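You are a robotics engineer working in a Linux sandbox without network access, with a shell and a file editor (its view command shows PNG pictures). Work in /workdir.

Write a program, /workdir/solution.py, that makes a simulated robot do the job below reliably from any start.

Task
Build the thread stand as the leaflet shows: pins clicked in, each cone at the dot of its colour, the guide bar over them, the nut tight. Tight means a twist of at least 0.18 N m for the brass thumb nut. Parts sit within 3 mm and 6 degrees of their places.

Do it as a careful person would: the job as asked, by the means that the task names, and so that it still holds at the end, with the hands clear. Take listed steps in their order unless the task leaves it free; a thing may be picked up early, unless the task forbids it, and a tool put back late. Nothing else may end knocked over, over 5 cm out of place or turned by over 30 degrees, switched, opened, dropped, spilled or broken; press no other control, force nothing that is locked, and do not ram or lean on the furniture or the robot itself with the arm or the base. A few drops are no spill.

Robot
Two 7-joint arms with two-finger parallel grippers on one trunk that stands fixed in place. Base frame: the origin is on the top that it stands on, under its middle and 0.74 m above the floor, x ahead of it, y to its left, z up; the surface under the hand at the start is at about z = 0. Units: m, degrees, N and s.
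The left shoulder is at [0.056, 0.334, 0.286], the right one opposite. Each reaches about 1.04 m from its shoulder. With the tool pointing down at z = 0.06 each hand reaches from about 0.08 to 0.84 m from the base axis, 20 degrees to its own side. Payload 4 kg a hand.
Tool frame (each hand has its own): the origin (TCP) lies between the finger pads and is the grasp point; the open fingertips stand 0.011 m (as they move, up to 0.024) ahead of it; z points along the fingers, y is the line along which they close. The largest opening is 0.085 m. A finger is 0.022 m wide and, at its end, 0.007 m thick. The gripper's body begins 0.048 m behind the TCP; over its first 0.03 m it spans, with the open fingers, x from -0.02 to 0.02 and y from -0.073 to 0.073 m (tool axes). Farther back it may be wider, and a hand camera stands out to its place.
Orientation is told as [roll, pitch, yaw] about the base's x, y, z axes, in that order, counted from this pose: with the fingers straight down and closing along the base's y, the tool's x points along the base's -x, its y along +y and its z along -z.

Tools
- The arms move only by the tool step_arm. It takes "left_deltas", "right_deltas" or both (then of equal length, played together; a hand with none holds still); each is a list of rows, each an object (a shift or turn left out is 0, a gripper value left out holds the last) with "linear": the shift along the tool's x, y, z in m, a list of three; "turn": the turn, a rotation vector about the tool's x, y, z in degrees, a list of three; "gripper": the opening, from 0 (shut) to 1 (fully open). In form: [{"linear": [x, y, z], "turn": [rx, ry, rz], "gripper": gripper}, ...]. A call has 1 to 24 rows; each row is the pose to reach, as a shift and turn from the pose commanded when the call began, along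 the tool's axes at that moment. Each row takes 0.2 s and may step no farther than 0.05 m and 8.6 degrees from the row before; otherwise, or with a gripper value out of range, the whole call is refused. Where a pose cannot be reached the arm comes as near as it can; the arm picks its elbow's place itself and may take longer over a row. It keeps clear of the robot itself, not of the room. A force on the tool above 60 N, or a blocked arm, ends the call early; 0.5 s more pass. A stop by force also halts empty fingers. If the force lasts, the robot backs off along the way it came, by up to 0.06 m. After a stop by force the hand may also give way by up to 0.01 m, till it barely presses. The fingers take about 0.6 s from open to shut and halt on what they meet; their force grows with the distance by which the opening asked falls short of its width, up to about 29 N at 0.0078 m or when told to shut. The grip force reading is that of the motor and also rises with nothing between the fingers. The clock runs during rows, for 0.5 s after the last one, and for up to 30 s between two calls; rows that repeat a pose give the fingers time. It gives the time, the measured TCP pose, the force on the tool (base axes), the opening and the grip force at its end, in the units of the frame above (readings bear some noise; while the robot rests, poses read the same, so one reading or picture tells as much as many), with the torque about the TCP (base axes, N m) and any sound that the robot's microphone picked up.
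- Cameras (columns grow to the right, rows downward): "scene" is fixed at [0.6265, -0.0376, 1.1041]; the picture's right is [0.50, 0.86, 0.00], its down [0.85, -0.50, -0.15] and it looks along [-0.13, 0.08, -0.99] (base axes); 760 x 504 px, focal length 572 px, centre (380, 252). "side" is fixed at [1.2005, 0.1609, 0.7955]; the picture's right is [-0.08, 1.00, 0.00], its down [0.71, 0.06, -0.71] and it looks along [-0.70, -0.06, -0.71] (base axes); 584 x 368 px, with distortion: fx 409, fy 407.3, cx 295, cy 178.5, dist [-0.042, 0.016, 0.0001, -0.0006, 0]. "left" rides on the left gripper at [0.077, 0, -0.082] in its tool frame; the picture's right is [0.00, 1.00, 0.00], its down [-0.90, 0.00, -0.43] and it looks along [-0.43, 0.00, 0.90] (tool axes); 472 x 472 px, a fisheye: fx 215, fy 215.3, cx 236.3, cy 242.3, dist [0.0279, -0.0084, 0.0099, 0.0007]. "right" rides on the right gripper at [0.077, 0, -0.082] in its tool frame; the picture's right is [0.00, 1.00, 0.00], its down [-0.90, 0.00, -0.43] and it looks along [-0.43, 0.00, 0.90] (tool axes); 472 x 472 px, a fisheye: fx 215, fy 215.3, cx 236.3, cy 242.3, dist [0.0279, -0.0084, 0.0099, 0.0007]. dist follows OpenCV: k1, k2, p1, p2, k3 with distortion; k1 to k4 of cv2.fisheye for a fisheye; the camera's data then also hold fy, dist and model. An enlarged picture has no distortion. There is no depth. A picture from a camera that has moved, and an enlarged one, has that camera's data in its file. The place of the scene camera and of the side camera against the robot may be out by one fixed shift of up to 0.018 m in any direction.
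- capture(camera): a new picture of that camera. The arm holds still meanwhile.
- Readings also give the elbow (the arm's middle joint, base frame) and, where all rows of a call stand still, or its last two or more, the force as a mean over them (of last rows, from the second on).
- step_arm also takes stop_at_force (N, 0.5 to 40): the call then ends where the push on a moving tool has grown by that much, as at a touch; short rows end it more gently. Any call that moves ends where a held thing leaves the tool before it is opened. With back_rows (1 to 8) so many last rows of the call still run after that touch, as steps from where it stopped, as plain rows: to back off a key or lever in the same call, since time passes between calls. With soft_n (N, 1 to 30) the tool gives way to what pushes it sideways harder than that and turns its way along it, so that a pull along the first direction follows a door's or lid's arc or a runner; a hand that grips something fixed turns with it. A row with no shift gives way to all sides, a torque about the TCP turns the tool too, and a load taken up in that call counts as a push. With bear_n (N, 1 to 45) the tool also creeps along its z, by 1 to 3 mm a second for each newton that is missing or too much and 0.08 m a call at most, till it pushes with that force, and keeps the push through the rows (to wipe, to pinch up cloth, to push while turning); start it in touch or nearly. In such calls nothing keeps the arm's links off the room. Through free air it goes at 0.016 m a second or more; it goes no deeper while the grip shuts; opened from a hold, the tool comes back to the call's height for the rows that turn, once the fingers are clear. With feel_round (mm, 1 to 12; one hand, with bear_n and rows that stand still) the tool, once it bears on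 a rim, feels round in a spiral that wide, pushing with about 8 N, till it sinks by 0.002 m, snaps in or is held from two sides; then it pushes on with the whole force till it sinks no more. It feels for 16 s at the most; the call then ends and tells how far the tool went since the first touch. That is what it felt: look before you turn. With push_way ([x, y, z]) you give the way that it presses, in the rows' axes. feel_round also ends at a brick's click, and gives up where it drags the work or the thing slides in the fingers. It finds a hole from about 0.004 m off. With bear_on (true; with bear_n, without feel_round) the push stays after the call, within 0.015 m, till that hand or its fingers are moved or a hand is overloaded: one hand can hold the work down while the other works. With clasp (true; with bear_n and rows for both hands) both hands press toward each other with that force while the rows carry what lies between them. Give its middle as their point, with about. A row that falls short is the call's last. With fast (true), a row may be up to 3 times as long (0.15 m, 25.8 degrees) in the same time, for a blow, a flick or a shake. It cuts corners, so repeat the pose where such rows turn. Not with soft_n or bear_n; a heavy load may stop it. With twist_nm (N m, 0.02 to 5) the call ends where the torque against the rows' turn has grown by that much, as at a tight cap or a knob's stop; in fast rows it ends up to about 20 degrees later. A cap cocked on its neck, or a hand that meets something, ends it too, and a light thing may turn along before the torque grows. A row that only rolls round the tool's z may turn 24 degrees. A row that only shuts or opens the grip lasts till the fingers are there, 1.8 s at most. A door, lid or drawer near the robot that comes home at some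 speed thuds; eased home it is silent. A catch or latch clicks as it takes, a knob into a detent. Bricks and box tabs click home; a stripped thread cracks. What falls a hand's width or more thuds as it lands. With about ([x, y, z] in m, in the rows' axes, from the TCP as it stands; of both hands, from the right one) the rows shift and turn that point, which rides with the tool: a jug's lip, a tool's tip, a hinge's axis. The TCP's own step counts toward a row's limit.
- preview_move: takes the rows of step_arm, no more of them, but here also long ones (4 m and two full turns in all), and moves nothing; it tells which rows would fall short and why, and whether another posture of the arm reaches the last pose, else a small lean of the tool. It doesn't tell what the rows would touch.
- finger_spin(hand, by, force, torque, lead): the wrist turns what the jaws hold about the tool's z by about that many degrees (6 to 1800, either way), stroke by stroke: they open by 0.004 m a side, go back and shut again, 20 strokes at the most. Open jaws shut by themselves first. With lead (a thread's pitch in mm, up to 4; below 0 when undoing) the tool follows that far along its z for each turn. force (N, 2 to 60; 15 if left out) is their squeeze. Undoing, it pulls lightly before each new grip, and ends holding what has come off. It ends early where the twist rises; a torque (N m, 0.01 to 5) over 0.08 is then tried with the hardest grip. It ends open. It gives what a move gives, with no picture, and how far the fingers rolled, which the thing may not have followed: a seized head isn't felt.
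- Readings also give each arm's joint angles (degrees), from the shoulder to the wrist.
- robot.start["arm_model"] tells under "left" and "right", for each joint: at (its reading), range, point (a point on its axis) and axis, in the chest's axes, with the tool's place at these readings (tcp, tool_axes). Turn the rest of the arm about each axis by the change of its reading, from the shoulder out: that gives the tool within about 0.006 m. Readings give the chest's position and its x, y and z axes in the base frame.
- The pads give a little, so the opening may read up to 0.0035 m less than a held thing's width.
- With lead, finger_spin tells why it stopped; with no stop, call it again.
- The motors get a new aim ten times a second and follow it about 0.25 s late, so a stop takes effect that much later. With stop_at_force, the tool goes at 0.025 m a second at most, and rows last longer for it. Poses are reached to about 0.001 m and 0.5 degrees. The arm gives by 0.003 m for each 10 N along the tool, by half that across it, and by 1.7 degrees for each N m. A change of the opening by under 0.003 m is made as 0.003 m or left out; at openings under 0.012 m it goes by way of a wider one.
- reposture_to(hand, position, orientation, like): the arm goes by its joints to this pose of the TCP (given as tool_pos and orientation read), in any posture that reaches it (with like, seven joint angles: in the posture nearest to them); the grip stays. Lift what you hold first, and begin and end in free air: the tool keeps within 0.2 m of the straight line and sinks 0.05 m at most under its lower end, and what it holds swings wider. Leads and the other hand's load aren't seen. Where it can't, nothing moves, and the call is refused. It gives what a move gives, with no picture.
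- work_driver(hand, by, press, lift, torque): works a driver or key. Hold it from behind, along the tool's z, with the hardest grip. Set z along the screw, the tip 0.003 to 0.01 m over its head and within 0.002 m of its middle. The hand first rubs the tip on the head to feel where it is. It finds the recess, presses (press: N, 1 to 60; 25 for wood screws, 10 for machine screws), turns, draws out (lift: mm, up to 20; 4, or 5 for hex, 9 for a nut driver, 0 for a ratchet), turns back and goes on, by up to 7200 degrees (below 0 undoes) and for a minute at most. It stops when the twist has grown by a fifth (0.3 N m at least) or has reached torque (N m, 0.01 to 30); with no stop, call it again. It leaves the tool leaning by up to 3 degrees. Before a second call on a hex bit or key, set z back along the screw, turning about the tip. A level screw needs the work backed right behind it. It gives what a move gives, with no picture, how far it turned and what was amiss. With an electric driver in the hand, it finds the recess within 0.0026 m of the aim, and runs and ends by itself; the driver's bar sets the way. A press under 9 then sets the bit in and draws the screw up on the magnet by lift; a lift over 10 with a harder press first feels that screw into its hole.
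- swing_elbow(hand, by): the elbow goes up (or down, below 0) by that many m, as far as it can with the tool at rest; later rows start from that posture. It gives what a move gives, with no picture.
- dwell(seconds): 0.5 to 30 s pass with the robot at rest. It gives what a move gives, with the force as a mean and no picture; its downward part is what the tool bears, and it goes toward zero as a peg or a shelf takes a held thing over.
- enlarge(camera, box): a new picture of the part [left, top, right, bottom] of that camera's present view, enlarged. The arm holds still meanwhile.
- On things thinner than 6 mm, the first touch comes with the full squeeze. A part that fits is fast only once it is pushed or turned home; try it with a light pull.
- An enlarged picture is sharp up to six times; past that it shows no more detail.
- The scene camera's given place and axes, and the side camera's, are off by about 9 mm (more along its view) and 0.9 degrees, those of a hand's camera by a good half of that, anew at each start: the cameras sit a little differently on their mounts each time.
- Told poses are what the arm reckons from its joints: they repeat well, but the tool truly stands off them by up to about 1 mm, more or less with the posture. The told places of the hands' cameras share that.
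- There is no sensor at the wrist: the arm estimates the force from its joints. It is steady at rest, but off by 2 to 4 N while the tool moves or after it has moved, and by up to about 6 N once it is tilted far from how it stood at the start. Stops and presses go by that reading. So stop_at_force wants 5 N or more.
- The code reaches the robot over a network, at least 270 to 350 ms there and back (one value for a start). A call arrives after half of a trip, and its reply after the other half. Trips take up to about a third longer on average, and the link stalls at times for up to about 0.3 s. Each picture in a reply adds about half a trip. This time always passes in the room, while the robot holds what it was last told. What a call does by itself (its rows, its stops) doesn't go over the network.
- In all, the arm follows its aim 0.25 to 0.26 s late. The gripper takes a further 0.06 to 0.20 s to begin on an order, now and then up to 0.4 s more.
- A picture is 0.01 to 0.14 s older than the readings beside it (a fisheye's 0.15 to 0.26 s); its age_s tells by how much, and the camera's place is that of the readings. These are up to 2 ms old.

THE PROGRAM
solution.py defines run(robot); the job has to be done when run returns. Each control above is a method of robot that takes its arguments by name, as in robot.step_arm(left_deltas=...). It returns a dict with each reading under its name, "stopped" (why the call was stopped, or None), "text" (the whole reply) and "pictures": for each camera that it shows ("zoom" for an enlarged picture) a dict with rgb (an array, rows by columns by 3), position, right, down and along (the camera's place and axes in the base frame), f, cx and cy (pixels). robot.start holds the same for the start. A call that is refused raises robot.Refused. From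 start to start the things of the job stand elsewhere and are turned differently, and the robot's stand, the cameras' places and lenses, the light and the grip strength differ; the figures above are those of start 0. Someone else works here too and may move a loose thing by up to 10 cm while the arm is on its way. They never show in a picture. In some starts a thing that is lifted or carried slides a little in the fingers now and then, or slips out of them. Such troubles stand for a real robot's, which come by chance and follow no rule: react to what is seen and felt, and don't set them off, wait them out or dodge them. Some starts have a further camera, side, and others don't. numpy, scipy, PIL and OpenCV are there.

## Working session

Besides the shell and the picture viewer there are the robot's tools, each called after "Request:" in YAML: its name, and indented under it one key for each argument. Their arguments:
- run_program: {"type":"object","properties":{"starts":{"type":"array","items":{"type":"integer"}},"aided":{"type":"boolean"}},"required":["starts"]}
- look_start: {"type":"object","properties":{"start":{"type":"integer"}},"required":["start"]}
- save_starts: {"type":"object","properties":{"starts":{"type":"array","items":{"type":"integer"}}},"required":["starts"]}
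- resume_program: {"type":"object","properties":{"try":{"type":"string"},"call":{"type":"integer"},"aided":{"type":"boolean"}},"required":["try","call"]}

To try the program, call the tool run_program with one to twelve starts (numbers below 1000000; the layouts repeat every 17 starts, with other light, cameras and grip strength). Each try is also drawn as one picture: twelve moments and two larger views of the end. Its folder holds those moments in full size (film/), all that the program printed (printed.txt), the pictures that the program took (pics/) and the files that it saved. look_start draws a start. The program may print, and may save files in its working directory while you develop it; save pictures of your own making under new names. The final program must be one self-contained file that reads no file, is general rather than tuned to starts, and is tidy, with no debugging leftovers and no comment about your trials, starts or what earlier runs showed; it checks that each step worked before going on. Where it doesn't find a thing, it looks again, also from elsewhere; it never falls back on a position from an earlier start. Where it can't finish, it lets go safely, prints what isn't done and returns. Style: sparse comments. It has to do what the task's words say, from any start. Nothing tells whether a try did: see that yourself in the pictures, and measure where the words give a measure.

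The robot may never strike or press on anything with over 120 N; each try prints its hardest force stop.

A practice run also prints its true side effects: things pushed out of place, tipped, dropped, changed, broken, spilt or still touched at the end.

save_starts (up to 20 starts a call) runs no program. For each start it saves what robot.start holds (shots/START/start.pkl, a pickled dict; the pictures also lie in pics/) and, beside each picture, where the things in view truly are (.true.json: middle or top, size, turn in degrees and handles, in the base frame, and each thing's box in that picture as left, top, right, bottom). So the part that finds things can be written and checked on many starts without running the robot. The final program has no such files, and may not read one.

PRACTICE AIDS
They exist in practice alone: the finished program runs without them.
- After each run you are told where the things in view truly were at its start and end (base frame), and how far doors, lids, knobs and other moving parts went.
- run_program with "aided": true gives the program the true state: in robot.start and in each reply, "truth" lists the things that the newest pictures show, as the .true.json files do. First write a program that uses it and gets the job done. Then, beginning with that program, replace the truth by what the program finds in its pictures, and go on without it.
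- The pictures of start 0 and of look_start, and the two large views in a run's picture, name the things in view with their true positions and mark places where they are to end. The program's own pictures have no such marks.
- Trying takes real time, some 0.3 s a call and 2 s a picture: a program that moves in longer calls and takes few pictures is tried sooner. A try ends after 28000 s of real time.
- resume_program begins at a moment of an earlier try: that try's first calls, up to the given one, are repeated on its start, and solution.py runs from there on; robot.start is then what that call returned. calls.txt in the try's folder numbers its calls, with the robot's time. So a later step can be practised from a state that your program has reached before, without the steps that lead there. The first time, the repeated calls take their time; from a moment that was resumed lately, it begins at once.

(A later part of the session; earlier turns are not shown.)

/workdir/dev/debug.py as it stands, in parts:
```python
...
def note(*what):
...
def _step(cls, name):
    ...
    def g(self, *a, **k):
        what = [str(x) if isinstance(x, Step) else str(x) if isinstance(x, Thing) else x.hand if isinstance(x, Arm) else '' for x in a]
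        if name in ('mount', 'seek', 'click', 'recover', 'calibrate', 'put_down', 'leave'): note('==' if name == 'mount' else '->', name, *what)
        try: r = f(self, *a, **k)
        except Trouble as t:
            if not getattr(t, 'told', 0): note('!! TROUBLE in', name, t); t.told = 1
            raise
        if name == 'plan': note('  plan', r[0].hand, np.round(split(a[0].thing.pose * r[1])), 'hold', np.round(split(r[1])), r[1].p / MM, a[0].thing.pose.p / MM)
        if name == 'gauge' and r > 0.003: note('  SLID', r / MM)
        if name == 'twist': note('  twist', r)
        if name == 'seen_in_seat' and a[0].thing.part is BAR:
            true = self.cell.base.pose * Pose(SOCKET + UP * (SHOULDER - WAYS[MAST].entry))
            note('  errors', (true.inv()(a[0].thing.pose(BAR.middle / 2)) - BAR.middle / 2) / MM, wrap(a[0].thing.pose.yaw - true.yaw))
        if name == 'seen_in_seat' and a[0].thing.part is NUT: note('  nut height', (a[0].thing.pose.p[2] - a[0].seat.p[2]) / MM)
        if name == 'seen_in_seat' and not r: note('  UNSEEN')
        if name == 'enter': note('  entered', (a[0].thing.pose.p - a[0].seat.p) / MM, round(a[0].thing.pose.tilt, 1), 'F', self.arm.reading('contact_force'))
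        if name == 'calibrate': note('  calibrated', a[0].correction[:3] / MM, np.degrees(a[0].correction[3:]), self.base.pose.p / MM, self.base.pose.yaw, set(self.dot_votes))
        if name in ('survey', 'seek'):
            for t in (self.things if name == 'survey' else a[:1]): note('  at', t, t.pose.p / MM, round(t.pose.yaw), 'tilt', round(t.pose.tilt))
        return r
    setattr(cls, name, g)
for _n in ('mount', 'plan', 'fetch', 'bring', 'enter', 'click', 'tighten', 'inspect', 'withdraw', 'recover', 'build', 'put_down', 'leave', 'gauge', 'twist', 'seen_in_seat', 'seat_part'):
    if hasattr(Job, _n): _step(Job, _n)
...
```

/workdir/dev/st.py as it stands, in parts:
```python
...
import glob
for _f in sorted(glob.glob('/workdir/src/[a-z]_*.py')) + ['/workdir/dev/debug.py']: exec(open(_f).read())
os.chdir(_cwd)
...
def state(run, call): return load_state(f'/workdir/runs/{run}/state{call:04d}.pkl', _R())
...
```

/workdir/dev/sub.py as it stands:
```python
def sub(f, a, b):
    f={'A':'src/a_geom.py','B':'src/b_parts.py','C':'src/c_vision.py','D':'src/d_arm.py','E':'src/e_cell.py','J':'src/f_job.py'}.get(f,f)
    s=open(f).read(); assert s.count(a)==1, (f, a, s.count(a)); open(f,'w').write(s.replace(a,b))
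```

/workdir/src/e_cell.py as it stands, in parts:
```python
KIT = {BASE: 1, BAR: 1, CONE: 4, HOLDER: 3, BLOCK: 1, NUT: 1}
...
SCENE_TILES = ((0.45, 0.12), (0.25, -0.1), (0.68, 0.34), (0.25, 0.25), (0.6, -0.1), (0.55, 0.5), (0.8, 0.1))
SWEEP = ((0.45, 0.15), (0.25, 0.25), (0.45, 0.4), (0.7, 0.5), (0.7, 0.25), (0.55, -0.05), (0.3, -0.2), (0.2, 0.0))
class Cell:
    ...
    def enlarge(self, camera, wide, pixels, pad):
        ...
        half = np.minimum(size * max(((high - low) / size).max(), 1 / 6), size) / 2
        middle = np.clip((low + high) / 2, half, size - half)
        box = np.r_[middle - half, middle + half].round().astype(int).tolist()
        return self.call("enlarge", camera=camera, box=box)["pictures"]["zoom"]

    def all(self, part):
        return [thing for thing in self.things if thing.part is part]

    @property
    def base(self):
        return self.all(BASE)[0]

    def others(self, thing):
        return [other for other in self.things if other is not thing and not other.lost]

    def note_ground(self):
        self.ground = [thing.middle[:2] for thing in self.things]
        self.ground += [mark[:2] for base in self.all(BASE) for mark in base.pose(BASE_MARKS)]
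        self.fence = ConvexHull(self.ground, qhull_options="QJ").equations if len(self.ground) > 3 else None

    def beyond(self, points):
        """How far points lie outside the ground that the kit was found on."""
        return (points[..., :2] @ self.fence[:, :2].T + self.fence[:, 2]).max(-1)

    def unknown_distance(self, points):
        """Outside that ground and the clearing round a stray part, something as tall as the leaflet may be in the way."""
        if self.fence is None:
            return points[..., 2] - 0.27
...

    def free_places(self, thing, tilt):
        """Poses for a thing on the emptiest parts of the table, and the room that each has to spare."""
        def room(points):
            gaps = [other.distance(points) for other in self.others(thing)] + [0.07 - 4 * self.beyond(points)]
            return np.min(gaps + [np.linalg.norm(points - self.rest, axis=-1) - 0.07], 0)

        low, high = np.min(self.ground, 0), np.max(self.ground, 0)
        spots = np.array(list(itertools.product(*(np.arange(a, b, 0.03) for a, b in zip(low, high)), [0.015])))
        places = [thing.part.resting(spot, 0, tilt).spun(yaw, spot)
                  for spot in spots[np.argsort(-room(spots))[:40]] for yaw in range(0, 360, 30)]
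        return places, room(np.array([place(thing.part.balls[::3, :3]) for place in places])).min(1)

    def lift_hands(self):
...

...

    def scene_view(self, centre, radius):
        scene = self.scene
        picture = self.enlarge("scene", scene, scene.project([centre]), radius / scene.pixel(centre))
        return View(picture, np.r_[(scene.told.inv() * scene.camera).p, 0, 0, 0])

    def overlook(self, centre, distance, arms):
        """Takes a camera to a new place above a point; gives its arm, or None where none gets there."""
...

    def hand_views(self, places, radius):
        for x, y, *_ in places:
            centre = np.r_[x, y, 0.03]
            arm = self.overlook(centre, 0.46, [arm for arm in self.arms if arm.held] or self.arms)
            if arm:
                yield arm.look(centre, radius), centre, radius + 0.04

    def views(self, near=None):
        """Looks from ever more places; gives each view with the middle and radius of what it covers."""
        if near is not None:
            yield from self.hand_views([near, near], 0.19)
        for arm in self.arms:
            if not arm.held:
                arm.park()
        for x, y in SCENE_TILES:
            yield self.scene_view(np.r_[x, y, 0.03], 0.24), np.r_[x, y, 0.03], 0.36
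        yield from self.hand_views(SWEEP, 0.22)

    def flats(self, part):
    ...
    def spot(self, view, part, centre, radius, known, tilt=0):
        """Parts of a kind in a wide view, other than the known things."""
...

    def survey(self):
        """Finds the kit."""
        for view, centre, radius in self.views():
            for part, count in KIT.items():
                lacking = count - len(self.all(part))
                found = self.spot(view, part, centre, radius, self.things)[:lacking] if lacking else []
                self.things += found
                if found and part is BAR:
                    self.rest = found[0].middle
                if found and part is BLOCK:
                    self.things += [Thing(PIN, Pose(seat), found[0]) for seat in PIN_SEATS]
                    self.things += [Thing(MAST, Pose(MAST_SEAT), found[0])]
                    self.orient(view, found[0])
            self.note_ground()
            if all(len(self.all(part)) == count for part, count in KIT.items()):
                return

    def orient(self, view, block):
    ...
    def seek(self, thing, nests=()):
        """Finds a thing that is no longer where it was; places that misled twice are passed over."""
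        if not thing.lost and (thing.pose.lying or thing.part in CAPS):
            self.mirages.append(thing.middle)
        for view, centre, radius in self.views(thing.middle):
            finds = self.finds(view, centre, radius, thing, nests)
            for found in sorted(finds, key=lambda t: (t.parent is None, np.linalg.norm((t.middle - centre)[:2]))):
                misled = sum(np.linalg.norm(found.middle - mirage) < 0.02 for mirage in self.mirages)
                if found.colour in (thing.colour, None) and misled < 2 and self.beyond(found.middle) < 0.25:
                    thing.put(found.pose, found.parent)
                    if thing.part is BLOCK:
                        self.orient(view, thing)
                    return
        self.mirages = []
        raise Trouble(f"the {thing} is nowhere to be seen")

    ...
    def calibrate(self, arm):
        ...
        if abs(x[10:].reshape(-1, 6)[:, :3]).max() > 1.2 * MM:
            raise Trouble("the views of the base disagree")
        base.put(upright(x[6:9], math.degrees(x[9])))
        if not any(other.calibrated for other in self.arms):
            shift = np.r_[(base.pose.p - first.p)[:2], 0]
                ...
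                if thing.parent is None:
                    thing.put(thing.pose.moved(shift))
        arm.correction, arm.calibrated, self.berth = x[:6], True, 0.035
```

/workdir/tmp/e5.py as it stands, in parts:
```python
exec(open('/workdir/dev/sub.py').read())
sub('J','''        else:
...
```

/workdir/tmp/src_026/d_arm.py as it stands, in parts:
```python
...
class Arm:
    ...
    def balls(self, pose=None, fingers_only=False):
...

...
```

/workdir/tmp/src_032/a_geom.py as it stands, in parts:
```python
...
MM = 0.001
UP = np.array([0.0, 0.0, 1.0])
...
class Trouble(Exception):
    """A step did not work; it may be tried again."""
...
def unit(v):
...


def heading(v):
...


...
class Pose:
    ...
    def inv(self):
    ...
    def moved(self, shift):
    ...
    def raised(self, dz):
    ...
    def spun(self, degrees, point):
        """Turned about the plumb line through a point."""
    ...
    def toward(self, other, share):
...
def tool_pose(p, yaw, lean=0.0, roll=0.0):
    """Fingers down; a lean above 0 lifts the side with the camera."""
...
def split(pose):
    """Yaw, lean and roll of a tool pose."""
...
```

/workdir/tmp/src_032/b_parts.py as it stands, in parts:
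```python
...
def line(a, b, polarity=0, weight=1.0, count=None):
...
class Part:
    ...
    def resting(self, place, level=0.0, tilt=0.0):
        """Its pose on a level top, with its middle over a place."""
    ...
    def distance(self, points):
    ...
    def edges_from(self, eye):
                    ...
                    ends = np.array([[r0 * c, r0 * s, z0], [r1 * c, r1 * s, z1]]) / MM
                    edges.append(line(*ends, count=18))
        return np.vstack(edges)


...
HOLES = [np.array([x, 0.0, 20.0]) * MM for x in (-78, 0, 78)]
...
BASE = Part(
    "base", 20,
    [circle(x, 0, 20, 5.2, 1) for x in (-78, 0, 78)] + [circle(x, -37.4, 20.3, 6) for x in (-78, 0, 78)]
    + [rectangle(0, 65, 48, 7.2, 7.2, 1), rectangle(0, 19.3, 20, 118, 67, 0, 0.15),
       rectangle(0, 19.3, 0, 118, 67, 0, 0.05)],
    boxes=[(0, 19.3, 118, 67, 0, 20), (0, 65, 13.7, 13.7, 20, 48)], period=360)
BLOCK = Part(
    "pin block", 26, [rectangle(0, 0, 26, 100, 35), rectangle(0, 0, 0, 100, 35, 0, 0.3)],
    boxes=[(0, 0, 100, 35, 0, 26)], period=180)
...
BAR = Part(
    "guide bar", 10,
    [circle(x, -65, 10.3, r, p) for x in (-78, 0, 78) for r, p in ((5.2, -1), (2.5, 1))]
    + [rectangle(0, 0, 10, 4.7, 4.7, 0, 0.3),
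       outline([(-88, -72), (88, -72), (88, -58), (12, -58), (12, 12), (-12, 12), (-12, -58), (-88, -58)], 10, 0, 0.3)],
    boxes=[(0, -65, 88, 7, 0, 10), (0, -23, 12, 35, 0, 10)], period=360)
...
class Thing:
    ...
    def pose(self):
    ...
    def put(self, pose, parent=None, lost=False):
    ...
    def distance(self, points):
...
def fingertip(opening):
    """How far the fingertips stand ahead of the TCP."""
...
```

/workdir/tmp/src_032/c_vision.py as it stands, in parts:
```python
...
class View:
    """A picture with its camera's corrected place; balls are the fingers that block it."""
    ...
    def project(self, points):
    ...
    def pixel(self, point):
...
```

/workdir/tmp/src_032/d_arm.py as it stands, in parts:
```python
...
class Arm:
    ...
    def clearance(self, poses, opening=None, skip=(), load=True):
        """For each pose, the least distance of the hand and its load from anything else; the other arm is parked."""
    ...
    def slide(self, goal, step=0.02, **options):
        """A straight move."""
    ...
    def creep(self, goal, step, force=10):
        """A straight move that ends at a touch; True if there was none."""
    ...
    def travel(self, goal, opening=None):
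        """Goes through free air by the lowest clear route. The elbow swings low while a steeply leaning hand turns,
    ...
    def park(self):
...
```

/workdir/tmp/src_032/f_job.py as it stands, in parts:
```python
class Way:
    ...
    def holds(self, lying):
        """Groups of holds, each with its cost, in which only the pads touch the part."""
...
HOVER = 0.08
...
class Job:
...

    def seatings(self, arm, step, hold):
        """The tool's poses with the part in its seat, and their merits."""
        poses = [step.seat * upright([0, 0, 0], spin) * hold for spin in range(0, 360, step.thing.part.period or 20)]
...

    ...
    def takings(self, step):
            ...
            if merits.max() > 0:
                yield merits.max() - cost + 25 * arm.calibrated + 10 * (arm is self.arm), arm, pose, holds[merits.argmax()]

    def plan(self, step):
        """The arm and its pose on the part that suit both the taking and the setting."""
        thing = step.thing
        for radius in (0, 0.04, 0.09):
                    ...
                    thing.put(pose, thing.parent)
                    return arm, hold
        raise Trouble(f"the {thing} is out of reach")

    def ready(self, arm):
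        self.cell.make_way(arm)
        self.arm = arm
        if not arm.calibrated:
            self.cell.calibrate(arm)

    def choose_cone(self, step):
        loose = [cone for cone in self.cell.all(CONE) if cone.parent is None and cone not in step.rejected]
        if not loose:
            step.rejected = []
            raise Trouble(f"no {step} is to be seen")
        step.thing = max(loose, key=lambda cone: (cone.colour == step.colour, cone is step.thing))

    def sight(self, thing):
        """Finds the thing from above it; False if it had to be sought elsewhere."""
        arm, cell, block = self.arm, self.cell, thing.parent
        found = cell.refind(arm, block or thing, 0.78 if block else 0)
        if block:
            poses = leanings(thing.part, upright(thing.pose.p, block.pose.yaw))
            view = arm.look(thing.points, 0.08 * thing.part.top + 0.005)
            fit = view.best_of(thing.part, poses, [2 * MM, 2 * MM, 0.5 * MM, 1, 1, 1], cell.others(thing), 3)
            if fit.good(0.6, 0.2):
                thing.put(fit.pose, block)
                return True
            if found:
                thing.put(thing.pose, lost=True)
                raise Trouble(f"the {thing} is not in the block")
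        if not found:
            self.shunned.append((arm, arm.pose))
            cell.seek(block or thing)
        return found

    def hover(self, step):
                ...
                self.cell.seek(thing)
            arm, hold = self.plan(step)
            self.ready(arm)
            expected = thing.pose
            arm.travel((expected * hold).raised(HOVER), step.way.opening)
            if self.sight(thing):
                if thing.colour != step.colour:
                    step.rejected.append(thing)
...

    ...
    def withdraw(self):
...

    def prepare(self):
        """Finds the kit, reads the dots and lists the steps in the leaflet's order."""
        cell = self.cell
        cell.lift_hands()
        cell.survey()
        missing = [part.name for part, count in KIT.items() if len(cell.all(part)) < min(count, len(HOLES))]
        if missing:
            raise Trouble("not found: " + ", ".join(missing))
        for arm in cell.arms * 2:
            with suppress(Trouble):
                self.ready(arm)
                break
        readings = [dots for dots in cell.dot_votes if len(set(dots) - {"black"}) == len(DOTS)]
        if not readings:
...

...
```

View /workdir/tmp/m.png

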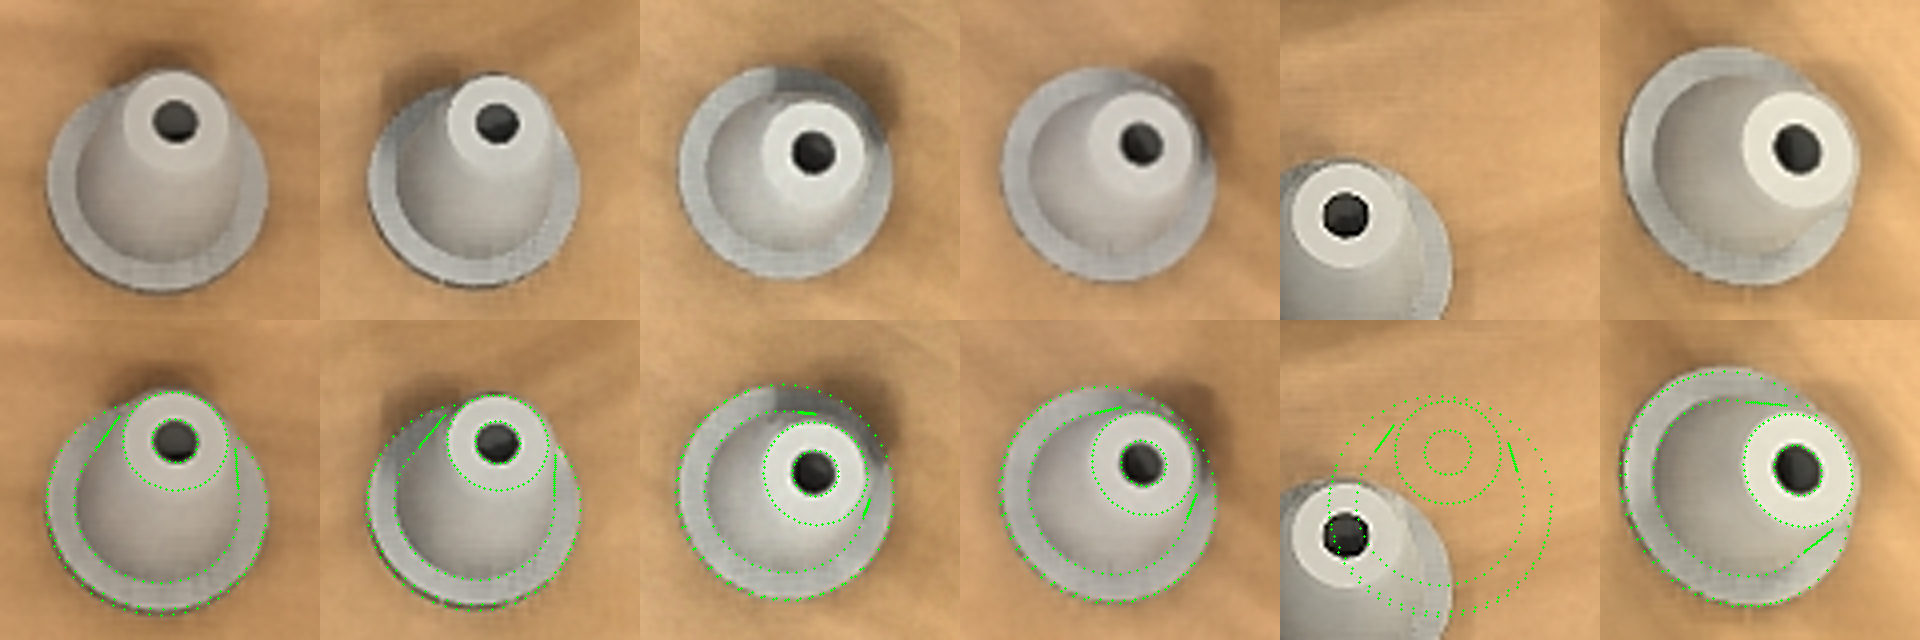

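```bash
cd /workdir && python3 - <<'E'
exec(open('dev/sub.py').read())
sub('B', '''                    edges.append(line(*ends, count=18))
''', '''                    edges.append(line(*ends, weight=min(1, 1.8 * np.hypot(*unit(eye)[:2])), count=18))
''')
sub('E', '''    def views(self, near=None):
        """Looks from ever more places; gives each view with the middle and radius of what it covers."""
        if near is not None:
            yield from self.hand_views([near, near], 0.19)
        for arm in self.arms:
            if not arm.held:
                arm.park()
        for x, y in SCENE_TILES:
            yield self.scene_view(np.r_[x, y, 0.03], 0.24), np.r_[x, y, 0.03], 0.36
        yield from self.hand_views(SWEEP, 0.22)
''', '''    def scene_views(self):
        for arm in self.arms:
            if not arm.held:
                arm.park()
        scene = self.scene
        for x, y in SCENE_TILES:
            centre = np.r_[x, y, 0.03]
            picture = self.enlarge("scene", scene, scene.project([centre]), 0.24 / scene.pixel(centre))
            yield View(picture, np.r_[(scene.told.inv() * scene.camera).p, 0, 0, 0]), centre, 0.36
''')
sub('E', '''    def scene_view(self, centre, radius):
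        scene = self.scene
        picture = self.enlarge("scene", scene, scene.project([centre]), radius / scene.pixel(centre))
        return View(picture, np.r_[(scene.told.inv() * scene.camera).p, 0, 0, 0])

''', '')
sub('E', '''    def hand_views(self, places, radius):
''', '''    def hand_views(self, places=SWEEP, radius=0.22):
        """Views of these places, each with the middle and radius of what it covers."""
''')
sub('E', '''        for view, centre, radius in self.views(thing.middle):
''', '''        views = itertools.chain(self.hand_views([thing.middle] * 2, 0.19), self.scene_views(), self.hand_views())
        for view, centre, radius in views:
''')
sub('E', '''    def survey(self):
        """Finds the kit."""
        for view, centre, radius in self.views():
            for part, count in KIT.items():
                lacking = count - len(self.all(part))
                found = self.spot(view, part, centre, radius, self.things)[:lacking] if lacking else []
                self.things += found
                if found and part is BAR:
                    self.rest = found[0].middle
                if found and part is BLOCK:
''', '''    @property
    def lacking(self):
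        return {part: count - len(self.all(part)) for part, count in KIT.items() if len(self.all(part)) < count}

    def survey(self, views):
        """Goes through the views until the kit is complete."""
        for view, centre, radius in views:
            for part, count in self.lacking.items():
                found = self.spot(view, part, centre, radius, self.things)[:count]
                self.things += found
                if found and part is BLOCK:
''')
sub('E', '''            if all(len(self.all(part)) == count for part, count in KIT.items()):
                return
''', '''            if not self.lacking:
                return
''')
sub('E', '''                    thing.put(thing.pose.moved(shift))
''', '''                    thing.put(thing.pose.moved(shift))
            self.note_ground()
''')
sub('J', '''    def prepare(self):
        """Finds the kit, reads the dots and lists the steps in the leaflet's order."""
        cell = self.cell
        cell.lift_hands()
        cell.survey()
        missing = [part.name for part, count in KIT.items() if len(cell.all(part)) < min(count, len(HOLES))]
        if missing:
            raise Trouble("not found: " + ", ".join(missing))
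        for arm in cell.arms * 2:
            with suppress(Trouble):
                self.ready(arm)
                break
''', '''    def find_kit(self):
        """The cameras agree only after calibration, which needs the places of the base and the tall mast."""
        cell = self.cell
        for views in (cell.scene_views(), cell.hand_views(), cell.hand_views(SWEEP[::-1])):
            cell.things = []
            cell.survey(views)
            if cell.all(BASE) and cell.all(BLOCK):
                break
        else:
            raise Trouble("the base or the pin block can't be found")
        for arm in cell.arms * 2:
            with suppress(Trouble):
                self.ready(arm)
                break
        if cell.lacking:
            cell.survey(itertools.chain(cell.hand_views(), cell.scene_views(), cell.hand_views(SWEEP[::-1])))
        missing = [part.name for part in cell.lacking if len(cell.all(part)) < len(HOLES)]
        if missing:
            raise Trouble("not found: " + ", ".join(missing))
        cell.rest = cell.all(BAR)[0].middle

    def prepare(self):
        """Finds the kit, reads the dots and lists the steps in the leaflet's order."""
        cell = self.cell
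        cell.lift_hands()
        self.find_kit()
''')
E
for h in 0 1; do (OMP_NUM_THREADS=1 python3 tmp/det.py src cone,holder 0 $h > tmp/det$h.txt 2>&1 &) ; done; sleep 20; while pgrep -f det.py >/dev/null; do sleep 5; done; cat tmp/det0.txt tmp/det1.txt | cut -c1-260
```

```text
miss 44 6 cone [529. 409.  52.]
miss 44 6 cone holder [687. 266.  25.]
{'cone': [130.0, 129.0, 0.0, 34.0], 'cone holder': [93.0, 92.0, 0.0, 32.0]}
miss 11 2 cone holder [489.  66.  25.]
miss 37 2 cone holder [558.  17.  25.]
{'cone': [119.0, 119.0, 0.0, 30.0], 'cone holder': [82.0, 80.0, 0.0, 30.0]}
```

```bash
cd /workdir && python3 - <<'E'
exec(open('dev/sub.py').read())
sub('E', '''    def free_places(self, thing, tilt):
        """Poses for a thing on the emptiest parts of the table, and the room that each has to spare."""
        def room(points):
            gaps = [other.distance(points) for other in self.others(thing)] + [0.07 - 4 * self.beyond(points)]
            return np.min(gaps + [np.linalg.norm(points - self.rest, axis=-1) - 0.07], 0)

        low, high = np.min(self.ground, 0), np.max(self.ground, 0)
        spots = np.array(list(itertools.product(*(np.arange(a, b, 0.03) for a, b in zip(low, high)), [0.015])))
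        places = [thing.part.resting(spot, 0, tilt).spun(yaw, spot)
                  for spot in spots[np.argsort(-room(spots))[:40]] for yaw in range(0, 360, 30)]
        return places, room(np.array([place(thing.part.balls[::3, :3]) for place in places])).min(1)
''', '''    def room(self, thing, points):
        """The room that a thing would have to spare at these points."""
        gaps = [other.distance(points) for other in self.others(thing)] + [0.07 - 4 * self.beyond(points)]
        return np.min(gaps + [np.linalg.norm(points - self.rest, axis=-1) - 0.07], 0)

    def free_places(self, thing, tilt):
        """Poses for a thing on the emptiest parts of the table, and the room that each has."""
        low, high = np.min(self.ground, 0), np.max(self.ground, 0)
        spots = np.array(list(itertools.product(*(np.arange(a, b, 0.03) for a, b in zip(low, high)), [0.015])))
        places = [thing.part.resting(spot, 0, tilt).spun(yaw, spot)
                  for spot in spots[np.argsort(-self.room(thing, spots))[:40]] for yaw in range(0, 360, 30)]
        return places, self.room(thing, np.array([place(thing.part.balls[::3, :3]) for place in places])).min(1)
''')
sub('J', '''                yield merits.max() - cost + 25 * arm.calibrated + 10 * (arm is self.arm), arm, pose, holds[merits.argmax()]
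''', '''                yield merits.max() - cost + self.favour(arm), arm, pose, holds[merits.argmax()]
''')
sub('J', '''    def seatings(self, arm, step, hold):
''', '''    def favour(self, arm):
        return 25 * arm.calibrated + 10 * (arm is self.arm)

    def seatings(self, arm, step, hold):
''')
sub('J', '''        """The arm and its pose on the part that suit both the taking and the setting."""
''', '''        """The arm and its pose on the part that suit both the taking and the setting, if there are any."""
''')
sub('J', '''                    return arm, hold
        raise Trouble(f"the {thing} is out of reach")
''', '''                    return arm, hold
        return None, None

    def shoves(self, thing, way):
        """Strokes of the shut fingers that push a part this way to where it has more room, each with its merit."""
        points, lengths = thing.points, np.arange(0, 0.125, 0.01)
        room = self.cell.room(thing, points + way * lengths[:, None, None]).min(1)
        unhindered = np.minimum.accumulate(room) > min(room[0], 0) - 2 * MM
        gains = unhindered * (np.minimum(room, 0.025) - room[0] - 0.03 * lengths)
        if gains.max() <= 0:
            return
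        tail = thing.middle + way * ((points - thing.middle) @ way).min()
        tail[2] = points[:, 2].min() + 2 * MM + fingertip(0)
        for arm, spin, aside, lead in itertools.product(self.cell.arms, range(0, 360, 90), range(-9, 10, 3), (0.02, 0.04)):
            start = tool_pose(tail - way * lead + np.cross(UP, way) * aside * MM, heading(way) + spin)
            stroke = [start.moved(way * along) for along in np.linspace(0, lengths[gains.argmax()] + lead - 0.01, 7)]
            merit = min(*self.merit(arm, [start], 0, HOVER), *self.merit(arm, stroke, 0, HOVER, [thing]))
            if merit > 0:
                yield merit + self.favour(arm) + 1000 * gains.max() - abs(aside) / 10, arm, start, stroke[-1]

    def shove(self, thing):
        """Pushes a part that lies hemmed in along its length."""
        axis = unit(thing.pose.R[:, 2] * [1, 1, 0])
        options = [*self.shoves(thing, axis), *self.shoves(thing, -axis)] if thing.pose.lying else []
        if not options:
            raise Trouble(f"the {thing} is out of reach")
        _, arm, start, end = max(options, key=lambda option: option[0])
        self.ready(arm)
        arm.travel(start.raised(HOVER), 0)
        if arm.creep(start, 4 * MM, 7):
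            arm.creep(end, 3 * MM, 7)
            arm.slide(arm.commanded.toward(start, 0.1))
        thing.put(thing.pose.moved((arm.pose.p - start.p) * [1, 1, 0]), lost=True)
        self.withdraw()
''')
sub('J', '''            arm, hold = self.plan(step)
            self.ready(arm)
''', '''            arm, hold = self.plan(step)
            if not arm:
                self.shove(thing)
                continue
            self.ready(arm)
''')
s=open('dev/debug.py').read()
s=s.replace("if name == 'plan': note(","if name == 'plan' and not r[0]: note('  no plan')\n        elif name == 'plan': note(").replace("('mount', 'seek', 'click',","('mount', 'seek', 'shove', 'click',").replace("for _n in ('mount', 'plan',","for _n in ('mount', 'shove', 'plan',")
open('dev/debug.py','w').write(s)
E
cat > tmp/s1.py <<'E'
exec(open('dev/st.py').read())
job=state('032_start44',81); step=job.steps[0]; th=step.thing
print(job.plan(step)); axis=unit(th.pose.R[:,2]*[1,1,0]); t=time.time()
o=[*job.shoves(th,axis),*job.shoves(th,-axis)]; print(len(o),time.time()-t)
for m,a,s,e in sorted(o,key=lambda o:-o[0])[:5]: print(round(m,1),a.hand,s.p/MM,np.round(split(s)),e.p/MM,a.clearance([s,e],0,[th])/MM)
E
python3 tmp/s1.py
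```

```text
(None, None)
8 0.8406956195831299
167.6 left [359.39  60.99  26.17] [-253.    0.    0.] [483.53  99.57  26.17] [1.8 1.8]
167.6 left [359.39  60.99  26.17] [-73.   0.   0.] [483.53  99.57  26.17] [1.8 1.8]
166.4 left [340.29  55.06  26.17] [-253.    0.    0.] [483.53  99.57  26.17] [1.8 1.8]
166.4 left [340.29  55.06  26.17] [-73.   0.   0.] [483.53  99.57  26.17] [1.8 1.8]
144.0 right [359.39  60.99  26.17] [-253.    0.    0.] [483.53  99.57  26.17] [1.8 1.8]
```

```bash
cd /workdir && ls && ls src dev && wc -l src/*.py && cat dev/res.sh dev/mk.sh
```

```text
__pycache__
dev
pics
runs
shots
solution.py
src
start0
tmp
v048_spot_pin.jpg
v048_spot_pinL.jpg
dev:
core0.py
core1.py
data.py
debug.py
leaf.py
lg.sh
mk.sh
mont.py
off.py
pk.py
res.sh
sm.sh
st.py
sub.py
vis0.py
x1.py
x2.py
x3.py
x4.py
x5.py
x6.py
x7.py

src:
a_geom.py
b_parts.py
c_vision.py
d_arm.py
e_cell.py
f_job.py
  183 src/a_geom.py
  191 src/b_parts.py
  318 src/c_vision.py
  225 src/d_arm.py
  324 src/e_cell.py
  682 src/f_job.py
 1923 total
#!/bin/bash
# usage: res.sh run call [extra dev files]
cd /workdir; r=$1; c=$2; shift 2; dev/mk.sh debug "$@"
cat >> solution.py <<EOT

_Job = Job
def Job(robot):
    job = load_state('/workdir/runs/$r/state$(printf %04d $c).pkl', robot)
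    if 'patch' in globals(): patch(job)
    return job
EOT
#!/bin/bash
cd /workdir; cat src/[a-z]_*.py > solution.py; for f in "$@"; do cat dev/$f.py >> solution.py; done; python3 -m py_compile solution.py
```

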